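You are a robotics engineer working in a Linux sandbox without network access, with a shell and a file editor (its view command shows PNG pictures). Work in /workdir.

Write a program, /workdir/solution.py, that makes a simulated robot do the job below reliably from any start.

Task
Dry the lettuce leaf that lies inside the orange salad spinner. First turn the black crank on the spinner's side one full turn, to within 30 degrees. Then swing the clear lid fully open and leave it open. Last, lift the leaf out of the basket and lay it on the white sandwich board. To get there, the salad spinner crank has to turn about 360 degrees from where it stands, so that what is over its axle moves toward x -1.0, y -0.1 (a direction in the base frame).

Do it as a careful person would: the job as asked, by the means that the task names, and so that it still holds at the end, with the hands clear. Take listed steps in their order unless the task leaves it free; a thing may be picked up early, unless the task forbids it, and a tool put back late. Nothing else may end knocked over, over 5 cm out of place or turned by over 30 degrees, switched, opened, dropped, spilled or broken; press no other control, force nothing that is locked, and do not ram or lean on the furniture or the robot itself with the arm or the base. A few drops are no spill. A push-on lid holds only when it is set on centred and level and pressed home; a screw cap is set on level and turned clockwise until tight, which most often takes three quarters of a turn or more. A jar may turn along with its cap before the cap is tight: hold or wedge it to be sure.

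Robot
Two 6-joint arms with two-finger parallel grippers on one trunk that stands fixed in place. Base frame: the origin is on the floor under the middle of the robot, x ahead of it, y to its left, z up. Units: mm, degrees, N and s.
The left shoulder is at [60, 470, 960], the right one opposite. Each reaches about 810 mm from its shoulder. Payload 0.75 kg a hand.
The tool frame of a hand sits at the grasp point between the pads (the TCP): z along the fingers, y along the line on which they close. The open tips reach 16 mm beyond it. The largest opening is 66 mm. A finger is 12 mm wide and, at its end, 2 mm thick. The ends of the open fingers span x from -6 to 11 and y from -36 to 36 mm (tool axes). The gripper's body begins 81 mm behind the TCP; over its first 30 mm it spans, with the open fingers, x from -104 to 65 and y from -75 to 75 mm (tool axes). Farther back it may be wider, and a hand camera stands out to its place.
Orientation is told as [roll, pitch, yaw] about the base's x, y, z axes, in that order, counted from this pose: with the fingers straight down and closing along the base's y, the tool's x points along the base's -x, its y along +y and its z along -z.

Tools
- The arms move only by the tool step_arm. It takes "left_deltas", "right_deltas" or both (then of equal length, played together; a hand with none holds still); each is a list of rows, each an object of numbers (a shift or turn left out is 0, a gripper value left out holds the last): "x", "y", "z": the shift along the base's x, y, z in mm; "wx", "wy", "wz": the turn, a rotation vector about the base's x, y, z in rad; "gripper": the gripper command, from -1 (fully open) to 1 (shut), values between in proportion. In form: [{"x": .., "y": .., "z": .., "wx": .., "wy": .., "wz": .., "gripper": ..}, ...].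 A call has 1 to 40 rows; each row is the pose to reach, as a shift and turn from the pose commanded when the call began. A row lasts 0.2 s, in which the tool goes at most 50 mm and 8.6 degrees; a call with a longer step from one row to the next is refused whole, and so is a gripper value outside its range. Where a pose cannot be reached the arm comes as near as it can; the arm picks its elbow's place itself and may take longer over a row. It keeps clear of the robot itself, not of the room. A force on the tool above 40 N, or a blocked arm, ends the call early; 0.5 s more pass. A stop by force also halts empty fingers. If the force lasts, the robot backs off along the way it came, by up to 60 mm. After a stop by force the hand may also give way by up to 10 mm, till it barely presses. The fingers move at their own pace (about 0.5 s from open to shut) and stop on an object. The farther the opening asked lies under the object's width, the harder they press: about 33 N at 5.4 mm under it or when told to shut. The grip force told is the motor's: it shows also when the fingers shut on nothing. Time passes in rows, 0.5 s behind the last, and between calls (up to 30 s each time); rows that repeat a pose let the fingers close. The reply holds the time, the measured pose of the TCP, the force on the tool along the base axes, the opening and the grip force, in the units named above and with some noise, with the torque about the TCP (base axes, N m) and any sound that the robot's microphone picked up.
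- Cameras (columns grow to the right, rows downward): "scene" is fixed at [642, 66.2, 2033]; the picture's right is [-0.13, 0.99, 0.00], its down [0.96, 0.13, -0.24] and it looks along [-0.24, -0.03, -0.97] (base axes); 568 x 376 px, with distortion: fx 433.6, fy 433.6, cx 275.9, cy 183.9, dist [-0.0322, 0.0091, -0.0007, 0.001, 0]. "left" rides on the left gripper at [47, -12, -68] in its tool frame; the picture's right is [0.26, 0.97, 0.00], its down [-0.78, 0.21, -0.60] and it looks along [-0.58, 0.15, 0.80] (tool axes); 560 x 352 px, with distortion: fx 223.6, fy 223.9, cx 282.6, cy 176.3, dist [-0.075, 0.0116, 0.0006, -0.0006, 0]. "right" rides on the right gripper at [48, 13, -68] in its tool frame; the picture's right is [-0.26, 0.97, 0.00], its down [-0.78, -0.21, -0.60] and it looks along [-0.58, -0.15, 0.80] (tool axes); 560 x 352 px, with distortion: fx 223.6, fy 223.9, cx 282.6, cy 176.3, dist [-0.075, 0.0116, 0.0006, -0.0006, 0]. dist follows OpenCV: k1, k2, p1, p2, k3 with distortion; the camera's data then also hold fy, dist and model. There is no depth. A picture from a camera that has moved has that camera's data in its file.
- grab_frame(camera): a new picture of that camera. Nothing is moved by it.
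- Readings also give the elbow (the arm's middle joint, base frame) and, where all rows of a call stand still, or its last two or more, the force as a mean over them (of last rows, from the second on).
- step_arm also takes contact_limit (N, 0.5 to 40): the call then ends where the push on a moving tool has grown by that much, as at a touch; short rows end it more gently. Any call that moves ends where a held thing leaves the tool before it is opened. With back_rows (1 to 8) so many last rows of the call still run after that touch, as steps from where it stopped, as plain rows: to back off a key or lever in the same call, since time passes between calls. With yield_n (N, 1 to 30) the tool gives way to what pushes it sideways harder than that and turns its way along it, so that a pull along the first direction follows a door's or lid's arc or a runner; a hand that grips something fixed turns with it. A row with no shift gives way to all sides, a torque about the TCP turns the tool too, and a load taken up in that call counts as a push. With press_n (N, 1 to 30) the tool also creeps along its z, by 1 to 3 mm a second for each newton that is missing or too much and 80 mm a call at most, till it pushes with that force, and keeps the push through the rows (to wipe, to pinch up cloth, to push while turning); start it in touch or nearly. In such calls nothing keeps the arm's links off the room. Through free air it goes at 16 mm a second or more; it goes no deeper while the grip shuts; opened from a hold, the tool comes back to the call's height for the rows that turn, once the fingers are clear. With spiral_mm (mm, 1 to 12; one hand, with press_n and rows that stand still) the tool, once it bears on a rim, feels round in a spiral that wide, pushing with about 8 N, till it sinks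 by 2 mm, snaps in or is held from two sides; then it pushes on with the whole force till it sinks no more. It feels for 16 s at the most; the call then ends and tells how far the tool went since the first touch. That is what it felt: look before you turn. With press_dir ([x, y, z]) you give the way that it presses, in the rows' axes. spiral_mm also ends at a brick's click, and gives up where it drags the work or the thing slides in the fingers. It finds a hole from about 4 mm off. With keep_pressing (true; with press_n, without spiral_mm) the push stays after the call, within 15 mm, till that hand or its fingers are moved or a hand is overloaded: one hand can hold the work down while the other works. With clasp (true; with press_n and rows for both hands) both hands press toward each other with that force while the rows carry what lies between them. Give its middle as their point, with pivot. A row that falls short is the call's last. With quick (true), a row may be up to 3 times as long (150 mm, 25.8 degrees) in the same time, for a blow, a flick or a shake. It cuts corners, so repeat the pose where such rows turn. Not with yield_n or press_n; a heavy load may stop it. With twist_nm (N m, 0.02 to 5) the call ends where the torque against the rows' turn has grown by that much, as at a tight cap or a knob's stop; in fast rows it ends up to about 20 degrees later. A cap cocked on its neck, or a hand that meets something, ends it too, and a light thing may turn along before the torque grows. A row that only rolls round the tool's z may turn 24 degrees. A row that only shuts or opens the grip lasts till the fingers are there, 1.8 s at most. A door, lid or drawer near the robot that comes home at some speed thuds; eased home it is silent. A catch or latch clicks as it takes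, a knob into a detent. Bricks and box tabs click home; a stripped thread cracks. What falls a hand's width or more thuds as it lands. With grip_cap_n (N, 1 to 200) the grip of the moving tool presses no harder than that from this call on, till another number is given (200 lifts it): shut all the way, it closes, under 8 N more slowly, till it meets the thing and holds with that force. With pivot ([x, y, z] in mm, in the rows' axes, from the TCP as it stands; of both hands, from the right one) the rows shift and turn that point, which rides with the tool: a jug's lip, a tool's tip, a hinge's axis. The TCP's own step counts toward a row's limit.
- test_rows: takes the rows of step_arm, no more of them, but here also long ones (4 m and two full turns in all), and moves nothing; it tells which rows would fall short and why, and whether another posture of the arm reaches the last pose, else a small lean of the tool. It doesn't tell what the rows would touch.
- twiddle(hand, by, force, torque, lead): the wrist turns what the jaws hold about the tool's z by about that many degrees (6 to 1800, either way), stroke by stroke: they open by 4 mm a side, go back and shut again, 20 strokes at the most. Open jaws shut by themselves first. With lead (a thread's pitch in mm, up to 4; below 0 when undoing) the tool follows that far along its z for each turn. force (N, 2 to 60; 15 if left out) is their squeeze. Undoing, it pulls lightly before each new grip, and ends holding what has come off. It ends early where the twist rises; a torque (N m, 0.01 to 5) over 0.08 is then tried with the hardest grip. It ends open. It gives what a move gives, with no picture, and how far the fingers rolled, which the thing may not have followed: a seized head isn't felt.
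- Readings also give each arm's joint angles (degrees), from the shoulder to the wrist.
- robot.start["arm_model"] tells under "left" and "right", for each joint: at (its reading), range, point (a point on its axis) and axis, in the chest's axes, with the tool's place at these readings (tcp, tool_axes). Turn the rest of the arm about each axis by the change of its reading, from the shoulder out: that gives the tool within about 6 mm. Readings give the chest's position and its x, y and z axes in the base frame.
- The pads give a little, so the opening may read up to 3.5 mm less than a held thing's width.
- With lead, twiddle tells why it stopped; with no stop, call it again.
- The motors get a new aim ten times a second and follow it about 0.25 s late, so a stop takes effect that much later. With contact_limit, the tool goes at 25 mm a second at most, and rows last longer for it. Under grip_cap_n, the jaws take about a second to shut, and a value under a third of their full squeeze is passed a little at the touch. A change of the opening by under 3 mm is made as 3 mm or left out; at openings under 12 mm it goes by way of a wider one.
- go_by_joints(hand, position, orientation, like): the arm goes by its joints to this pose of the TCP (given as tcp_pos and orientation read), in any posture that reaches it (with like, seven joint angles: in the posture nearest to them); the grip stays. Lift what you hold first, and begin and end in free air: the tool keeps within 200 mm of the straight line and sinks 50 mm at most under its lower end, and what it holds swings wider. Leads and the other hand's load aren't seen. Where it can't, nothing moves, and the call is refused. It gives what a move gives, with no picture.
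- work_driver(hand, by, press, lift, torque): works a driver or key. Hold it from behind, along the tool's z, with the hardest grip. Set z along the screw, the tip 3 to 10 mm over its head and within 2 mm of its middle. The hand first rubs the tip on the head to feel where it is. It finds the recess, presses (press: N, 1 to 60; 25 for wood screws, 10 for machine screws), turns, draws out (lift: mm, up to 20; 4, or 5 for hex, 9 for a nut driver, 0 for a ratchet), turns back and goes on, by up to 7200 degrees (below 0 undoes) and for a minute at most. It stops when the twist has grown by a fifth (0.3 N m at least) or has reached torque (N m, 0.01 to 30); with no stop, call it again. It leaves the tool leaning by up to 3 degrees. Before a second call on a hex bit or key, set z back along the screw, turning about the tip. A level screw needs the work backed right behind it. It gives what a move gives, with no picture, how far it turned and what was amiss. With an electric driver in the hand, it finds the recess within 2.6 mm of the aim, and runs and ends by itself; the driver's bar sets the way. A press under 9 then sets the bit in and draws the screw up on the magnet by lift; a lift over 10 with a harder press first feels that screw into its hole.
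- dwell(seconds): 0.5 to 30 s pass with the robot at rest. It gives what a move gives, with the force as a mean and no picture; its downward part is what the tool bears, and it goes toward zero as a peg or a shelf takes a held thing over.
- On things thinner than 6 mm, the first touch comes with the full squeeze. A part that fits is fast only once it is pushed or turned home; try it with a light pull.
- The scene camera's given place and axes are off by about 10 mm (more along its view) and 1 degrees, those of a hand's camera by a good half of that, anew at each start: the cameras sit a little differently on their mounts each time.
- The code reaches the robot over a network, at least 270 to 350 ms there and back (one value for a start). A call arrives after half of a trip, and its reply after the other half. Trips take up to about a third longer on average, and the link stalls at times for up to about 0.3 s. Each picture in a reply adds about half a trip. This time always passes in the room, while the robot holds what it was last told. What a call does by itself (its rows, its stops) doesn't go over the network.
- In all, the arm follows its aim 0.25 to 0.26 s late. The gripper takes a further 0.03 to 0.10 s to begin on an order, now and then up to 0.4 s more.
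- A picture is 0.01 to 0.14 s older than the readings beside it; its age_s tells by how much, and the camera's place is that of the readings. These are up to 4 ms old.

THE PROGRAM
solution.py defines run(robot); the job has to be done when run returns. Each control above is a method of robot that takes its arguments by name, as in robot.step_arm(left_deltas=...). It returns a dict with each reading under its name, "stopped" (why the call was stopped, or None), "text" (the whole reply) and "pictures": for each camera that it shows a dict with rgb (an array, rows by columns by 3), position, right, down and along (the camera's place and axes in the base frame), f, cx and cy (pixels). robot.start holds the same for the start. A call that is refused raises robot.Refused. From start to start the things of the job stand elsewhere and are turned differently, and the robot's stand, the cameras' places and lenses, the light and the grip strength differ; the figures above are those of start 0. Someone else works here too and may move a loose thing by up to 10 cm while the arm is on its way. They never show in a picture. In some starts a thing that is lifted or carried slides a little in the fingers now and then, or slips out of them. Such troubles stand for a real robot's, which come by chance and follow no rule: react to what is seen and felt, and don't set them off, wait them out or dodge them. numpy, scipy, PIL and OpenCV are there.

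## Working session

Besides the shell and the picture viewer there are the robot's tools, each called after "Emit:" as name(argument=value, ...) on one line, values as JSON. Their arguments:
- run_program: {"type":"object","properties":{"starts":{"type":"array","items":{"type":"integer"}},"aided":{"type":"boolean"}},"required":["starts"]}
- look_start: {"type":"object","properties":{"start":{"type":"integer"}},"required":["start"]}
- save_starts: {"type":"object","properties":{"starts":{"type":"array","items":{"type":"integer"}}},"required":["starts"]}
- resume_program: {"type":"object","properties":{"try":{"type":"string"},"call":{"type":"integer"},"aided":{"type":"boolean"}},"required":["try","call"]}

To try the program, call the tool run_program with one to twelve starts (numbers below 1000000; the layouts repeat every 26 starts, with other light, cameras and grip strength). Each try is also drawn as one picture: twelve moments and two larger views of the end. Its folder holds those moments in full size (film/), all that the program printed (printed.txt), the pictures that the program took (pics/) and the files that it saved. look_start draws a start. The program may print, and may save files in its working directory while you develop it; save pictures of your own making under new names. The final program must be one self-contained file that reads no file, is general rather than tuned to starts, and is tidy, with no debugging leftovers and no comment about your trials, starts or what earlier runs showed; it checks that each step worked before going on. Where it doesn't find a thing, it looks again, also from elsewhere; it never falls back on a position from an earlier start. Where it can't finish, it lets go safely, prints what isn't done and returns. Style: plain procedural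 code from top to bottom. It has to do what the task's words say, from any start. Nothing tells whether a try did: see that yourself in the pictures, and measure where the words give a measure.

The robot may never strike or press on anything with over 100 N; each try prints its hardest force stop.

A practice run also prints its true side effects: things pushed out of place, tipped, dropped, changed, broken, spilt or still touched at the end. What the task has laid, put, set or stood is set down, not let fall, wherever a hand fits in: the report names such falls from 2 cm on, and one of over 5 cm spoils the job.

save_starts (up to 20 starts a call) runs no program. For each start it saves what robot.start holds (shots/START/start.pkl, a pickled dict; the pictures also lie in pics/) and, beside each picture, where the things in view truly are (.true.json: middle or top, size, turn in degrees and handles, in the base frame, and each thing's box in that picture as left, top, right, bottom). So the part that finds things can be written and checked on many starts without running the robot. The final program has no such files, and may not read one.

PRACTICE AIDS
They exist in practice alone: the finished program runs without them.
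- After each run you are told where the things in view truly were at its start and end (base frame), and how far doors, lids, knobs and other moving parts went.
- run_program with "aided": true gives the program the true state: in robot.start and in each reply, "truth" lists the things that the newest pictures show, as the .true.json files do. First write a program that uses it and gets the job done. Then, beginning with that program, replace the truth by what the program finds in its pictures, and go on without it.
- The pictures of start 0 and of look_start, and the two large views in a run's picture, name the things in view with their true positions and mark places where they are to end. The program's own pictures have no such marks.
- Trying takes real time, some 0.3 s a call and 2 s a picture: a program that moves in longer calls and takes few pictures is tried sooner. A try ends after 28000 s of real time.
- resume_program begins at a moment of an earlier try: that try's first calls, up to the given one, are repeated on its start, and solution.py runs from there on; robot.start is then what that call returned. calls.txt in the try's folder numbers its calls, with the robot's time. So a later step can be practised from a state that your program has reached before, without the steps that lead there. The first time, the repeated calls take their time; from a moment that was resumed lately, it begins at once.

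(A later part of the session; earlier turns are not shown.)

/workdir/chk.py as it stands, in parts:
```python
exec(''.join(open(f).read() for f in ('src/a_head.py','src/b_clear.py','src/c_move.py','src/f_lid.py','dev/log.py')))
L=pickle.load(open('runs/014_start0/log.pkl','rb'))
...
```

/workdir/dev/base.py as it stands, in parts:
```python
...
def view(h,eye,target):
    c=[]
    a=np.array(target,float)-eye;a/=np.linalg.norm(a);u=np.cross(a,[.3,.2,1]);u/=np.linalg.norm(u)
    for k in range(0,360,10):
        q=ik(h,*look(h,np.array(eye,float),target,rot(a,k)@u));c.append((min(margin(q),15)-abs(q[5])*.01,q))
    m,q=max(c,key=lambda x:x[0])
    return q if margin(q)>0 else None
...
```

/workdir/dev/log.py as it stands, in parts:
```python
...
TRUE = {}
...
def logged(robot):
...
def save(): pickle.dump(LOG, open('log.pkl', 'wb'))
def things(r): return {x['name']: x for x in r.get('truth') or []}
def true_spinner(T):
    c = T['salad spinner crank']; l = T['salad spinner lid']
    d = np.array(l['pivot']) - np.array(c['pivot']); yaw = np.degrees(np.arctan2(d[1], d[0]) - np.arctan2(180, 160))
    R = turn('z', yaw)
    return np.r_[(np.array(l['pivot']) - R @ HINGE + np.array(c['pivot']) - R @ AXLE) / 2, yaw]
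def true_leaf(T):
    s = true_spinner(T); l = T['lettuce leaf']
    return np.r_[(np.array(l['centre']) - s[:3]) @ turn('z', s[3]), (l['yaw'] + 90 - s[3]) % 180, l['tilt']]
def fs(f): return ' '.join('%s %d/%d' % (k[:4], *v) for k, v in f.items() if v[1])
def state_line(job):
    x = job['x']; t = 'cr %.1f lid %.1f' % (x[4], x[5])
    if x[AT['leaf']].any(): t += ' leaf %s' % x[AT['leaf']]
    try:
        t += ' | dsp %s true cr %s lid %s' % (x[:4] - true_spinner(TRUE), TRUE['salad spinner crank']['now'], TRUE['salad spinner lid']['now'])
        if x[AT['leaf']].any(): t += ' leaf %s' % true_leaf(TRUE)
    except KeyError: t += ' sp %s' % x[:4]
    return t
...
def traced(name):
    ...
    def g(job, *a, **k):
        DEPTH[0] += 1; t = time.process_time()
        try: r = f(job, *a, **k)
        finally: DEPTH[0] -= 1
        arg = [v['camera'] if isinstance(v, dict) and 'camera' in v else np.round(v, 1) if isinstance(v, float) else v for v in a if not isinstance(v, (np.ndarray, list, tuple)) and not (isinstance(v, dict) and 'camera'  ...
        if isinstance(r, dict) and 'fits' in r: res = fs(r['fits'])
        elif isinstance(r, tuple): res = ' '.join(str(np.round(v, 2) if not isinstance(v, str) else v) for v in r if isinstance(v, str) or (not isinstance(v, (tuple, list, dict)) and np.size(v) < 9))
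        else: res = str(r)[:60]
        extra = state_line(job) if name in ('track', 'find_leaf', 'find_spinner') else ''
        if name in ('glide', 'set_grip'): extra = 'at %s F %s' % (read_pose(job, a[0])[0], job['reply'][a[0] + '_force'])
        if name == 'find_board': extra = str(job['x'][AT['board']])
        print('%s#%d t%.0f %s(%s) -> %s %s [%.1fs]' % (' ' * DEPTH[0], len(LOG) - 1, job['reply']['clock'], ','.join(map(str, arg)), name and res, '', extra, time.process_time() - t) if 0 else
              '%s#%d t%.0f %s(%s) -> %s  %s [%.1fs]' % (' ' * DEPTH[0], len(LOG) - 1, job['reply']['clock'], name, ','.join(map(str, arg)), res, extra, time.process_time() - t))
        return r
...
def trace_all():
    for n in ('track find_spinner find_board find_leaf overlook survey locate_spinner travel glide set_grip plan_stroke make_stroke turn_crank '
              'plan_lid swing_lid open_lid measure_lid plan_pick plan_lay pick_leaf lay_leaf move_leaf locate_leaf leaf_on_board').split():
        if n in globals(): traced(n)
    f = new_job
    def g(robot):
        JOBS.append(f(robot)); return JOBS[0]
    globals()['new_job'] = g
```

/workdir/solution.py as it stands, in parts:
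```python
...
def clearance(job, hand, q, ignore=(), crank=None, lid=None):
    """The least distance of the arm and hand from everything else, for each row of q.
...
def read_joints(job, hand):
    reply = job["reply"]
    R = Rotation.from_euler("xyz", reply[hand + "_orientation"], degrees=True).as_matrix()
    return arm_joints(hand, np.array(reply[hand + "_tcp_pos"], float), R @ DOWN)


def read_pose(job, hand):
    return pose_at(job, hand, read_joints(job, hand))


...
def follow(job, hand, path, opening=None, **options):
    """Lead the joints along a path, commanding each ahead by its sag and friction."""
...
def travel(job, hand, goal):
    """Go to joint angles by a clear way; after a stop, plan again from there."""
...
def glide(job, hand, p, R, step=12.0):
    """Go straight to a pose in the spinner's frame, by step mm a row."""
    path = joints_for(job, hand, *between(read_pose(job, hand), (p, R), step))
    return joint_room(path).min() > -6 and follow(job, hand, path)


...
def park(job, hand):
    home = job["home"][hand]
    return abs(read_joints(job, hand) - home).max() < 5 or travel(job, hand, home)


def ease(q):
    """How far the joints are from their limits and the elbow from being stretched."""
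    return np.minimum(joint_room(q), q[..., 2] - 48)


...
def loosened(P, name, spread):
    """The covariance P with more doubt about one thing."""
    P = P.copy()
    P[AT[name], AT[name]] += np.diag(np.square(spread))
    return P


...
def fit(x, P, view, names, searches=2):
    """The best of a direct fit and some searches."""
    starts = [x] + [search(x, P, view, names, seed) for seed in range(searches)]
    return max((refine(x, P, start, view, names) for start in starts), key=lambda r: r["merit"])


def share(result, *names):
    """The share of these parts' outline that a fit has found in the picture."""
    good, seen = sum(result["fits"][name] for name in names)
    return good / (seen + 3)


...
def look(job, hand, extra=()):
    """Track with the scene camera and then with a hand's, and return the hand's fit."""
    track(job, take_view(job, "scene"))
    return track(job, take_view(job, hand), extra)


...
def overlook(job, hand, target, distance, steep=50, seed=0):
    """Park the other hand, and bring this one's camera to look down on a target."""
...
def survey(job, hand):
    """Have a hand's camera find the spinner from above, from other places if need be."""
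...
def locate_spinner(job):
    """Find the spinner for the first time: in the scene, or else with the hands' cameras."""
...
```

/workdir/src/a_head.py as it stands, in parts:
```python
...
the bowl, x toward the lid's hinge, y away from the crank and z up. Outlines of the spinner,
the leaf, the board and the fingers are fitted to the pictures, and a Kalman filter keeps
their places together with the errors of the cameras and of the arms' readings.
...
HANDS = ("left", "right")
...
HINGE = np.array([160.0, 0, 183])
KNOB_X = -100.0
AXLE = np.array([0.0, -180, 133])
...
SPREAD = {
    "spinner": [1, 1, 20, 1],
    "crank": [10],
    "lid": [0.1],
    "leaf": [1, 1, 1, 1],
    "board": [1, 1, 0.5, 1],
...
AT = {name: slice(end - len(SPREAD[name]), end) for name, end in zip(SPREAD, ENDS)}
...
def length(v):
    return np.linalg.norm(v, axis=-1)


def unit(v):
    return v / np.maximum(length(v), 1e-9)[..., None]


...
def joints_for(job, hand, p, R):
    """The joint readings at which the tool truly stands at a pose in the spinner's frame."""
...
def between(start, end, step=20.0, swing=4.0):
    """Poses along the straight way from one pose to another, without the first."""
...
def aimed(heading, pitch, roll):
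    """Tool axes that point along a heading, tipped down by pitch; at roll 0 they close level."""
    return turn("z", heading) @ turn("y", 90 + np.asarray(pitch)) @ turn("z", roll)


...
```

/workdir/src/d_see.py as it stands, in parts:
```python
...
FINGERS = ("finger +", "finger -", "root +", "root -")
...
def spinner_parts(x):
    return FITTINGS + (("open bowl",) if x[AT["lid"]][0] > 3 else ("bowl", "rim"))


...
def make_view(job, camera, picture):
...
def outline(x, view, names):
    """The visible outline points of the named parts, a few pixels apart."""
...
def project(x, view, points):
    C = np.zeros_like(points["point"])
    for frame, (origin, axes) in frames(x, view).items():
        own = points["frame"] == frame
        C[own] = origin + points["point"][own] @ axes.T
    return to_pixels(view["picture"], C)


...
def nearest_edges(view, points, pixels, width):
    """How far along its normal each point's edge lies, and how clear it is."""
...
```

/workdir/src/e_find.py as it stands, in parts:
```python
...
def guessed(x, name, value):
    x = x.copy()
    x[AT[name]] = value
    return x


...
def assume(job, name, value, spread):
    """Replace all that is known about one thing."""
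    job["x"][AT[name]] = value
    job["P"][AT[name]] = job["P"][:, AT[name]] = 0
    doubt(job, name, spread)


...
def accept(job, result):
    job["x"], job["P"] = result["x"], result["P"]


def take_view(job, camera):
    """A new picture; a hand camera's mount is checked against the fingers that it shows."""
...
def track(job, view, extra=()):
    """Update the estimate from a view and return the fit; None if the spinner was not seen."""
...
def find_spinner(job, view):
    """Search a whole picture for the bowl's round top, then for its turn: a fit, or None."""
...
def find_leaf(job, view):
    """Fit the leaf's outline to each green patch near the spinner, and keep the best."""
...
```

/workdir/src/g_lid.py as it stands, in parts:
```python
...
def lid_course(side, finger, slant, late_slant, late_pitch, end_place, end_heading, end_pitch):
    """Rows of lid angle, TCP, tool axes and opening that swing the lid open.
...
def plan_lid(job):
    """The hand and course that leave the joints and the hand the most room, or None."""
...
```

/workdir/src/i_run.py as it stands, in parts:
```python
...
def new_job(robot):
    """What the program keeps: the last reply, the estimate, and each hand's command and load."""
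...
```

```bash
cd /workdir && head -30 runs/017_start0/printed.txt; cat runs/017_start0/calls.txt | head -50
```

```text
 #1 t0 find_spinner(scene) -> knob 16/16 hing 15/16 gear 7/9 hand 17/18 bowl 34/49  cr 0.0 lid 0.0 | dsp [-469.9 -101.     4.    -5.8] true cr -0.0 lid -0.0 [2.5s]
#1 t0 locate_spinner() -> True   [2.5s]
 #1 t0 plan_stroke(360) -> right 1.0 120.0   [0.7s]
   #2 t7 travel(right) -> True   [0.0s]
  #2 t7 overlook(right,300,50,0) -> True   [0.0s]
  #3 t7 track(scene) -> knob 16/16 hing 15/16 gear 7/9 hand 18/18 bowl 23/48  cr -0.1 lid 0.0 | dsp [-11.1  -9.7  -8.4   1.5] true cr -0.0 lid -0.0 [0.1s]
  #4 t7 track(right) -> knob 26/29 stem 1/1 hing 12/12 gear 12/16 hand 51/51 bowl 28/51 rim 36/39  cr -0.1 lid 0.0 | dsp [-3.5 -4.8  5.8  1.5] true cr -0.0 lid -0.0 [0.3s]
 #4 t7 survey(right) -> True   [0.6s]
 #4 t7 plan_stroke(360.0) -> right 1.0 120.0   [0.7s]
  #5 t14 travel(right) -> True   [0.1s]
  #6 t14 track(scene) -> knob 16/16 hing 15/16 gear 5/9 hand 15/16 bowl 29/48  cr -0.2 lid 0.0 | dsp [-4.5 -4.8  6.1  1.5] true cr -0.0 lid -0.0 [0.2s]
  #7 t14 track(right) -> knob 20/26 stem 7/7 hing 29/29 gear 50/50 hand 44/48 bowl 33/56 rim 49/50  cr -0.4 lid 0.0 | dsp [-7.4 -1.   0.7  0.8] true cr -0.0 lid -0.0 [0.3s]
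  #8 t17 glide(right,8) -> True  at [  -0.2 -229.8  196.4] F [20.6, 4.0, -10.2] [0.0s]
  #9 t17 track(right) -> knob 24/28 stem 7/8 hing 20/20 gear 24/24 hand 36/43 bowl 28/50 rim 39/40  cr -0.4 lid 0.0 | dsp [-7.5 -1.1  0.6  0.8] true cr -0.0 lid -0.0 [0.2s]
  #10 t19 glide(right) -> True  at [  -0.1 -229.4  195.8] F [15.8, 4.8, -8.5] [0.0s]
  #11 t23 set_grip(right,0,10.0) -> 23.8  at [  -0.2 -229.4  196.1] F [4.1, 1.3, -0.9] [0.0s]
  #13 t33 set_grip(right,66.0,10.0) -> 65.7  at [ -57.3 -229.   100.2] F [-1.3, -0.9, 0.0] [0.0s]
  #14 t35 glide(right) -> True  at [ -59.1 -275.6  107.4] F [12.3, 4.1, -11.6] [0.0s]
  #15 t35 track(scene) -> knob 16/16 hing 16/16 gear 6/9 hand 14/14 bowl 29/48  cr 119.0 lid 0.0 | dsp [-7.9 -1.2  0.7  0.9] true cr 119.6 lid -0.0 [0.1s]
  #16 t35 track(right) -> hing 19/20 gear 38/39 hand 46/47 bowl 20/52 rim 36/49  cr 119.8 lid 0.0 | dsp [-6.6  2.4 -1.7  0.6] true cr 119.6 lid -0.0 [0.2s]
 #16 t35 make_stroke(right,1.0,120.0,359.9) -> True   [1.7s]
 #16 t35 plan_stroke(240.1) -> right 1.0 120.06   [0.7s]
  #18 t48 travel(right) -> True   [0.2s]
  #19 t48 track(scene) -> knob 16/16 hing 15/16 gear 6/9 hand 12/12 bowl 32/49  cr 119.6 lid 0.0 | dsp [-6.8  2.3 -1.8  0.7] true cr 119.6 lid -0.0 [0.1s]
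  #20 t48 track(right) -> gear 27/27 hand 28/38 bowl 22/23  cr 119.4 lid 0.0 | dsp [-6.8  2.6 -1.8  0.7] true cr 119.6 lid -0.0 [0.2s]
  #21 t51 glide(right,8) -> True  at [ -56.4 -230.5  100.4] F [4.3, 0.8, 5.2] [0.0s]
  #22 t51 track(right) -> gear 29/33 hand 48/51 bowl 22/23  cr 119.4 lid 0.0 | dsp [-6.7  2.8 -1.9  0.7] true cr 119.6 lid -0.0 [0.2s]
  #23 t53 glide(right) -> True  at [ -56.2 -230.   101.1] F [-18.6, -7.5, 4.3] [0.0s]
  #24 t57 set_grip(right,0,10.0) -> 23.8  at [ -56.4 -229.9  101.2] F [-11.1, -5.1, 3.5] [0.0s]
  #26 t66 set_grip(right,66.0,10.0) -> 65.5  at [  55.8 -229.   101.1] F [-12.2, -5.4, 7.5] [0.0s]
1 0.2 s grab_frame
2 6.7 s step_arm
3 7.0 s grab_frame
4 7.5 s grab_frame
5 13.5 s step_arm
6 13.8 s grab_frame
7 14.4 s grab_frame
8 17.2 s step_arm
9 17.4 s grab_frame
10 19.0 s step_arm
11 22.8 s step_arm
12 30.8 s step_arm
13 33.3 s step_arm
14 34.9 s step_arm
15 35.2 s grab_frame
16 35.8 s grab_frame
17 46.0 s step_arm
18 47.6 s step_arm
19 47.9 s grab_frame
20 48.5 s grab_frame
21 51.0 s step_arm
22 51.3 s grab_frame
23 52.8 s step_arm
24 56.8 s step_arm
25 64.8 s step_arm
26 66.5 s step_arm
27 68.2 s step_arm
28 68.5 s grab_frame
29 69.1 s grab_frame
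30 77.0 s step_arm
31 77.2 s grab_frame
32 77.8 s grab_frame
33 80.3 s step_arm
34 80.6 s grab_frame
35 82.1 s step_arm
36 85.9 s step_arm
37 93.9 s step_arm
38 95.9 s step_arm
39 97.5 s step_arm
40 97.8 s grab_frame
41 98.4 s grab_frame
42 105.3 s step_arm
```

View /workdir/runs/017_start0/film.png

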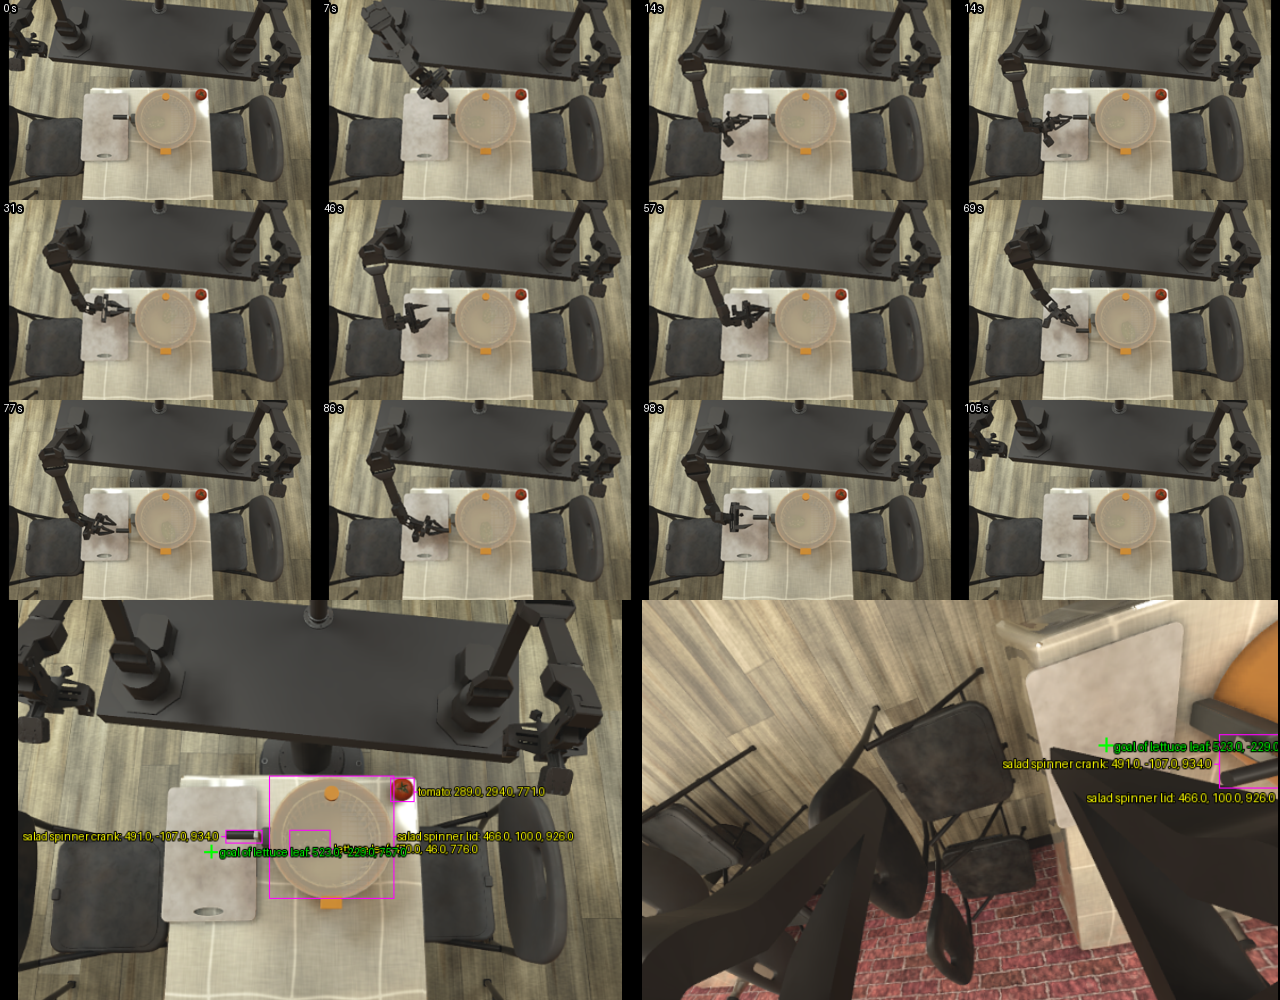

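```bash
cd /workdir && cat > vd.py <<'E'
import glob,time,sys,copy
exec(''.join(open(f).read() for f in sorted(glob.glob('src/*.py'))+['dev/log.py']))
from PIL import Image
def job_of(start): return new_job(types.SimpleNamespace(start=start))
def draw(view,x=None,names=None,s=2,text='',x0=None):
    im=cv2.resize(np.array(view['picture']['rgb'],np.uint8),None,fx=s,fy=s,interpolation=cv2.INTER_CUBIC)
    def dots(px,c):
        for u in px: cv2.circle(im,tuple(np.round(((u+.5)*s-.5)*8).astype(int)),8,c,-1,cv2.LINE_AA,3)
    if x0 is not None: dots(project(x0,view,outline(x0,view,names)),(60,60,255))
    if x is not None:
        pts=outline(x,view,names)
        if len(pts['name']):
            px=project(x,view,pts);miss,clear=nearest_edges(view,pts,px,1.5);good=(clear>.35)&(miss**2/(.52+pts['slack']**2)<3)
            dots(px[good],(0,255,255));dots(px[~good],(255,0,255))
    cv2.putText(im,text,(4,14),0,.45,(255,255,0));return im
def sheet(ims,cols,out='m.png'):
    h=max(i.shape[0] for i in ims);w=max(i.shape[1] for i in ims)
    M=np.zeros((h*((len(ims)+cols-1)//cols),w*cols,3),np.uint8)
    for j,i in enumerate(ims): M[h*(j//cols):h*(j//cols)+i.shape[0],w*(j%cols):w*(j%cols)+i.shape[1]]=i
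    Image.fromarray(M).save(out)
def load(run): return pickle.load(open(glob.glob('runs/%s*/log.pkl'%run)[0],'rb'))
def replay_view(job,e):
    cam=e[2]['camera'];job['reply']=e[1];job['robot']=types.SimpleNamespace(grab_frame=lambda camera:e[1]);return take_view(job,cam)
def job_at(L,k):
    job=copy.deepcopy(L[k][3]);return job,replay_view(job,L[k])
E
cat > v7.py <<'E'
exec(open('vd.py').read())
A=load('014_start15');B=load('016_start15')
job=job_of(A[0][1]);TRUE.update(things(A[0][1]))
v=make_view(job,'scene',A[0][1]['pictures']['scene']);accept(job,find_spinner(job,v))
ims=[];V=[]
for e in A[1:]+B[1:]:
    TRUE.update(things(e[1]))
    if e[0]!='grab_frame': continue
    assume(job,'lid',TRUE['salad spinner lid']['now'],[1])
    v=replay_view(job,e);r=track(job,v)
    print(v['camera'],r and fs(r['fits']),state_line(job))
    if job['x'][5]>90:
        ok=find_leaf(job,v);print('   leaf',ok,state_line(job))
        x=guessed(job['x'],'leaf',true_leaf(TRUE)[:4]) if not ok else job['x']
        ims.append(draw(v,x,spinner_parts(x)+('leaf',)+(FINGERS if v['camera']!='scene' else ()),1.5))
        V.append((v,job['x'].copy(),true_leaf(TRUE)))
sheet(ims[:6],2);pickle.dump(V,open('leafviews.pkl','wb'))
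E
python3 v7.py
```

```text
left knob 52/56 stem 6/6 hing 13/16 gear 4/5 bowl 45/68 rim 46/46 cr -0.8 lid -0.0 | dsp [-10.9  -3.6   0.6   0.2] true cr -0.0 lid -0.0
left knob 57/61 stem 6/6 hing 12/14 gear 3/5 bowl 34/48 rim 44/44 cr -0.8 lid 0.0 | dsp [-9.8 -3.6  0.4  0.1] true cr -0.0 lid -0.0
left knob 55/60 stem 3/3 hing 17/18 gear 3/3 bowl 36/47 rim 44/44 cr -0.8 lid -0.0 | dsp [-10.1  -3.5   0.5   0.1] true cr 0.0 lid -0.0
scene knob 12/12 hing 18/20 gear 3/7 hand 16/16 bowl 35/40 cr -0.8 lid 0.3 | dsp [-10.9  -3.    0.6   0.2] true cr 0.0 lid -0.0
left knob 50/52 stem 7/7 hing 3/4 open 24/47 cr -0.8 lid 11.7 | dsp [-9.9 -2.9  0.2  0. ] true cr 0.0 lid 11.6
scene knob 13/13 hing 19/20 gear 3/7 hand 16/16 open 32/38 cr -0.9 lid 12.1 | dsp [-9.8 -2.   0.6  0. ] true cr 0.0 lid 11.6
left knob 31/32 stem 10/10 hing 0/1 gear 12/16 open 19/51 cr -0.9 lid 23.6 | dsp [-9.7 -1.7  1.   0. ] true cr 0.0 lid 23.5
scene knob 11/11 hing 18/20 gear 3/7 hand 16/16 open 34/37 cr -0.7 lid 23.9 | dsp [-9.1 -0.8  0.9  0.1] true cr 0.0 lid 23.6
left knob 37/40 stem 10/10 gear 13/17 open 14/62 cr -0.7 lid 23.3 | dsp [-8.6 -1.   1.   0.1] true cr 0.0 lid 23.3
scene knob 9/9 hing 17/19 gear 4/7 hand 15/16 open 30/36 cr -0.6 lid 23.5 | dsp [-8.2 -0.3  1.   0.1] true cr 0.0 lid 23.3
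left knob 49/53 stem 16/16 gear 13/23 open 19/61 cr -0.6 lid 22.1 | dsp [-8.6 -0.3  0.8  0.1] true cr 0.0 lid 22.2
scene knob 12/12 hing 17/19 gear 4/6 hand 15/16 open 62/69 cr -0.5 lid 22.6 | dsp [-8.3  0.2  0.8  0.2] true cr 0.0 lid 22.2
left knob 36/44 stem 17/17 hing 15/18 gear 9/15 hand 12/12 open 30/53 cr -0.4 lid 43.1 | dsp [-7.1 -0.  -0.8  0.2] true cr 0.0 lid 42.6
scene knob 20/20 hing 13/20 gear 4/6 hand 15/16 open 60/67 cr -0.3 lid 42.9 | dsp [-7.   0.4 -0.7  0.2] true cr 0.0 lid 42.6
left knob 27/46 stem 3/11 cr -0.3 lid 71.4 | dsp [-6.8  0.5 -0.7  0.1] true cr 0.0 lid 71.0
scene knob 17/18 stem 5/5 hing 15/19 gear 4/7 hand 15/16 open 51/56 cr -0.2 lid 71.7 | dsp [-6.7  1.1 -0.8  0.2] true cr 0.0 lid 71.0
left None cr -0.2 lid 100.0 | dsp [-7.4  0.9 -1.3  0.4] true cr 0.0 lid 100.0
   leaf False cr -0.2 lid 100.0 | dsp [-7.4  0.9 -1.3  0.4] true cr 0.0 lid 100.0
scene knob 14/14 stem 2/5 hing 0/1 gear 4/4 hand 15/16 open 58/58 cr -0.1 lid 101.0 | dsp [-7.4  1.5 -1.3  0.3] true cr 0.0 lid 100.0
   leaf False cr -0.1 lid 101.0 | dsp [-7.4  1.5 -1.3  0.3] true cr 0.0 lid 100.0
left None cr -0.1 lid 100.0 | dsp [-6.4  1.5 -0.8  0.3] true cr 0.0 lid 100.0
   leaf False cr -0.1 lid 100.0 | dsp [-6.4  1.5 -0.8  0.3] true cr 0.0 lid 100.0
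left None cr -0.1 lid 100.0 | dsp [-6.4  1.5 -0.8  0.3] true cr -0.0 lid 100.0
   leaf False cr -0.1 lid 100.0 | dsp [-6.4  1.5 -0.8  0.3] true cr -0.0 lid 100.0
left None cr -0.1 lid 100.0 | dsp [-6.4  1.5 -0.8  0.3] true cr -0.0 lid 100.0
   leaf False cr -0.1 lid 100.0 | dsp [-6.4  1.5 -0.8  0.3] true cr -0.0 lid 100.0
left None cr -0.1 lid 100.0 | dsp [-6.4  1.5 -0.8  0.3] true cr -0.0 lid 100.0
   leaf False cr -0.1 lid 100.0 | dsp [-6.4  1.5 -0.8  0.3] true cr -0.0 lid 100.0
left None cr -0.1 lid 100.0 | dsp [-6.4  1.5 -0.8  0.3] true cr -0.0 lid 100.0
   leaf False cr -0.1 lid 100.0 | dsp [-6.4  1.5 -0.8  0.3] true cr -0.0 lid 100.0
left None cr -0.1 lid 100.0 | dsp [-6.4  1.5 -0.8  0.3] true cr -0.0 lid 100.0
   leaf False cr -0.1 lid 100.0 | dsp [-6.4  1.5 -0.8  0.3] true cr -0.0 lid 100.0
left None cr -0.1 lid 100.0 | dsp [-6.3  1.5 -0.8  0.3] true cr 0.2 lid 100.0
   leaf False cr -0.1 lid 100.0 | dsp [-6.3  1.5 -0.8  0.3] true cr 0.2 lid 100.0
left None cr -0.1 lid 100.0 | dsp [-6.3  1.5 -0.8  0.3] true cr 0.2 lid 100.0
   leaf False cr -0.1 lid 100.0 | dsp [-6.3  1.5 -0.8  0.3] true cr 0.2 lid 100.0
left None cr -0.1 lid 100.0 | dsp [-6.3  1.5 -0.8  0.3] true cr 0.3 lid 100.0
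   leaf True cr -0.1 lid 100.0 leaf [  9.2 -54.6  30.   90.5] | dsp [-6.4  1.4 -0.8  0.3] true cr 0.3 lid 100.0 leaf [  1.3 -54.   30.   92.3   0. ]
```

View /workdir/m.png

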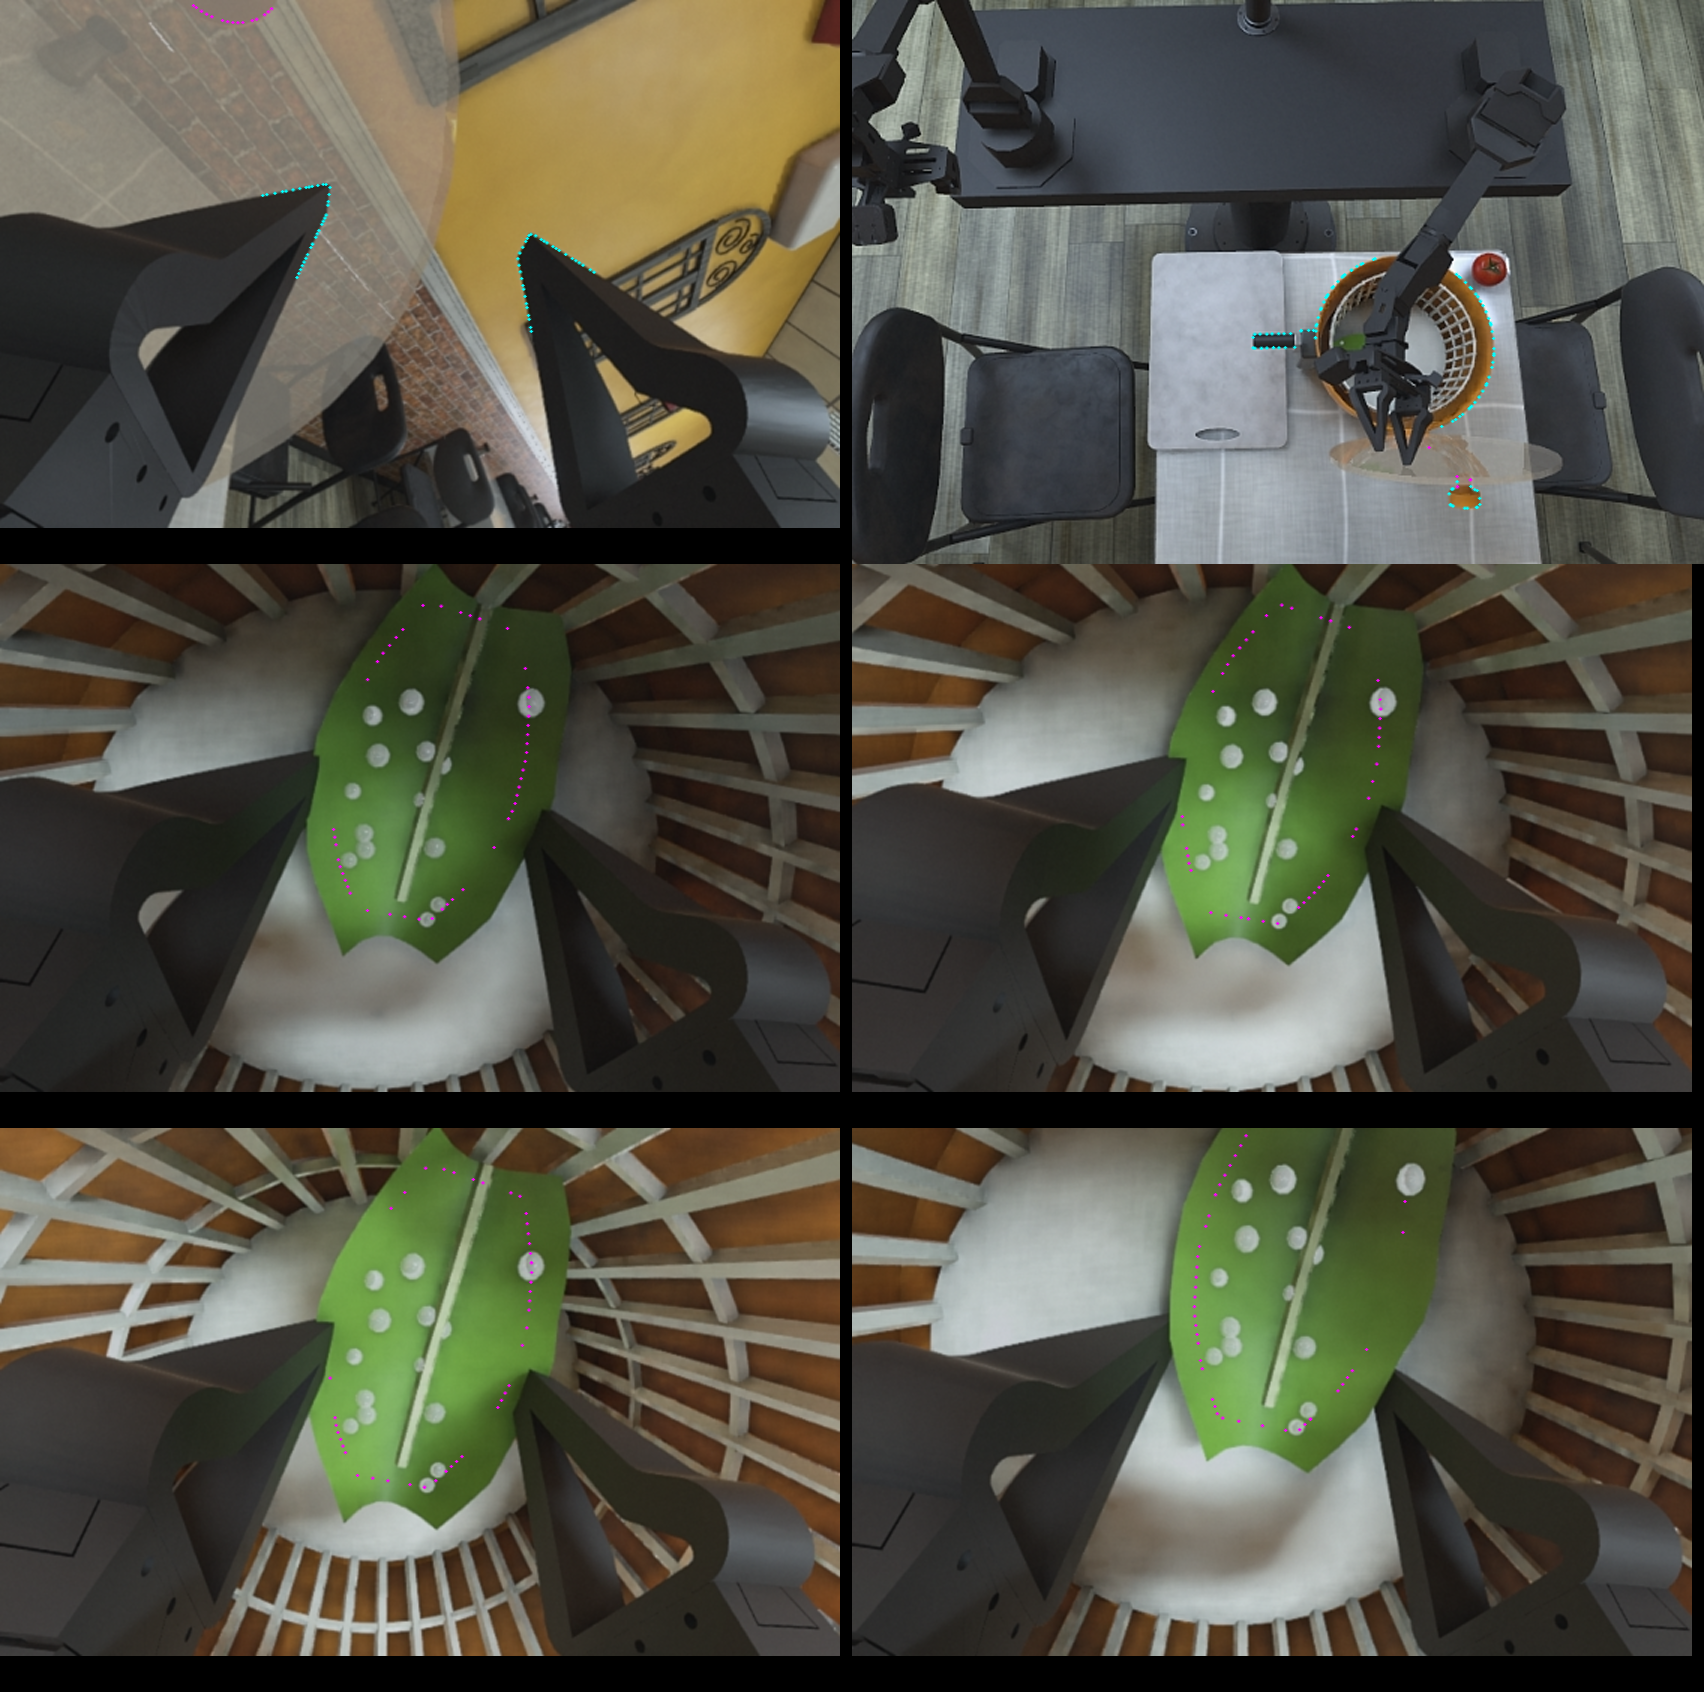

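```bash
cd /workdir && cat >> src/g_lid.py <<'E'


def measure_lid(job, camera, angles):
    """Find the lid's angle by its knob, starting from each of some angles; None if not seen."""
    view = take_view(job, camera)
    assume(job, "lid", angles[0], [6])
    results = []
    for moved in ([2, 2, 0, 0.7], [25, 25, 0, 8]):
        P = loosened(job["P"], "spinner", moved)
        for angle in angles:
            guess = guessed(job["x"], "lid", angle)
            result = fit(guess, P, view, spinner_parts(guess))
            if share(result, "knob") > 0.5 and share(result, *result["fits"]) > 0.45:
                results.append(result)
        if results:
            accept(job, max(results, key=lambda r: share(r, "knob", "stem")))
            return job["x"][AT["lid"]][0]
    return None


def hook_knob(job, hand, p, R):
    """Slide a fingertip under the knob's head, looking on the way."""
    back = -unit(R[:, 2] * [1, 1, 0])
    stations = [p + 35 * back + [0, 0, 40], p + 35 * back + [0, 0, 10], p + 18 * back, p]
    if not travel(job, hand, joints_for(job, hand, stations[0], R)):
        return False
    for here, onward, step in zip(stations, stations[1:], (10, 6, 4)):
        if not look(job, hand) or length(read_pose(job, hand)[0] - here) > 2.5 * step + 5:
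            return False
        if not glide(job, hand, onward, R, step):
            return False
    return True


def swing_lid(job, hand, choice):
    """Hook the knob, see that the lid comes along, swing it over and draw the hand back."""
    angle, p, R, opening = lid_course(*choice)
    if hook_knob(job, hand, p[0], R[0]):
        path = joints_for(job, hand, p, R)
        stops = (0, 8, 40, len(path) - 1)
        for first, last in zip(stops, stops[1:]):
            went = follow(job, hand, path[first + 1:last + 1], opening[first + 1:last + 1])
            if went and last == stops[-1]:
                glide(job, hand, p[-1] - 50 * R[-1, :, 2], R[-1])
                return
            seen = measure_lid(job, hand, (angle[last], 0))
            if seen is not None and seen < 4 and first > 0:
                break
            if not went or (seen is not None and seen < 4):
                follow(job, hand, path[last::-1], opening[last::-1])
                break
    here, R = read_pose(job, hand)
    glide(job, hand, here - 35 * R[:, 2], R, 8)


def check_lid(job, hand):
    """Whether the lid, left to itself, stands open or has fallen shut; None if not seen."""
    angle = measure_lid(job, "scene", (LID_OPEN, 0))
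    for seed, steep in enumerate((35, 55)):
        if angle is None and overlook(job, hand, np.array([60, 0, 300]), 330, steep, seed):
            angle = measure_lid(job, hand, (LID_OPEN, 0))
    if angle is not None and angle < 20:
        assume(job, "lid", 0, SPREAD["lid"])
    return angle


def open_lid(job):
    for _ in range(4):
        plan = plan_lid(job)
        if not plan or not survey(job, plan[0]):
            return False
        hand, choice = plan_lid(job) or plan
        if hand == job["hand"]:
            swing_lid(job, hand, choice)
            angle = check_lid(job, hand)
            if angle is None or angle > LID_OPEN - 7:
                return angle is not None
    return False
E
sed -i 's/^KNOB_X = -100.0/KNOB_X, LID_OPEN = -100.0, 100.0/' src/a_head.py
sed -i "s/'plan_lid swing_lid/'hook_knob check_lid plan_lid swing_lid/; s/if name in ('track', 'find_leaf', 'find_spinner')/if name in ('track', 'find_leaf', 'measure_lid')/" dev/log.py
cat > dev/t2.py <<'E'
def run(robot):
    trace_all()
    try:
        job=new_job(logged(robot))
        if locate_spinner(job) and open_lid(job):
            h=job['hand']
            rng=np.random.default_rng(0)
            overlook(job,h,np.array([0,-40,30]),330,60)
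            look(job,h)
            for z in (230,150,90,60,50,70,110,230):
                R=aimed(*rng.uniform([-180,55,-180],[180,90,180],(3000,3)).T)
                p=np.c_[rng.uniform([-25,-70],[25,-20],(3000,2)),np.full(3000,z+10)]
                q=joints_for(job,h,p,R);ok=np.flatnonzero(ease(q)>5);ok=ok[clearance(job,h,q[ok])>14]
                for k in ok[np.argsort(abs(length(q[ok]-read_joints(job,h))-60))][:60]:
                    path=joints_for(job,h,*between(read_pose(job,h),(p[k],R[k]),15))
                    if clearance(job,h,path).min()>10 and ease(path).min()>0 and abs(np.diff(path,axis=0)).max(initial=0)<20:
                        follow(job,h,path);track(job,take_view(job,h));break
        for h in HANDS: park(job,h)
        track(job,take_view(job,'scene'))
    except Exception: traceback.print_exc(file=__import__('sys').stdout)
    save()
E
cat src/*.py dev/log.py dev/t2.py > solution.py
```

```text
(no output)
```

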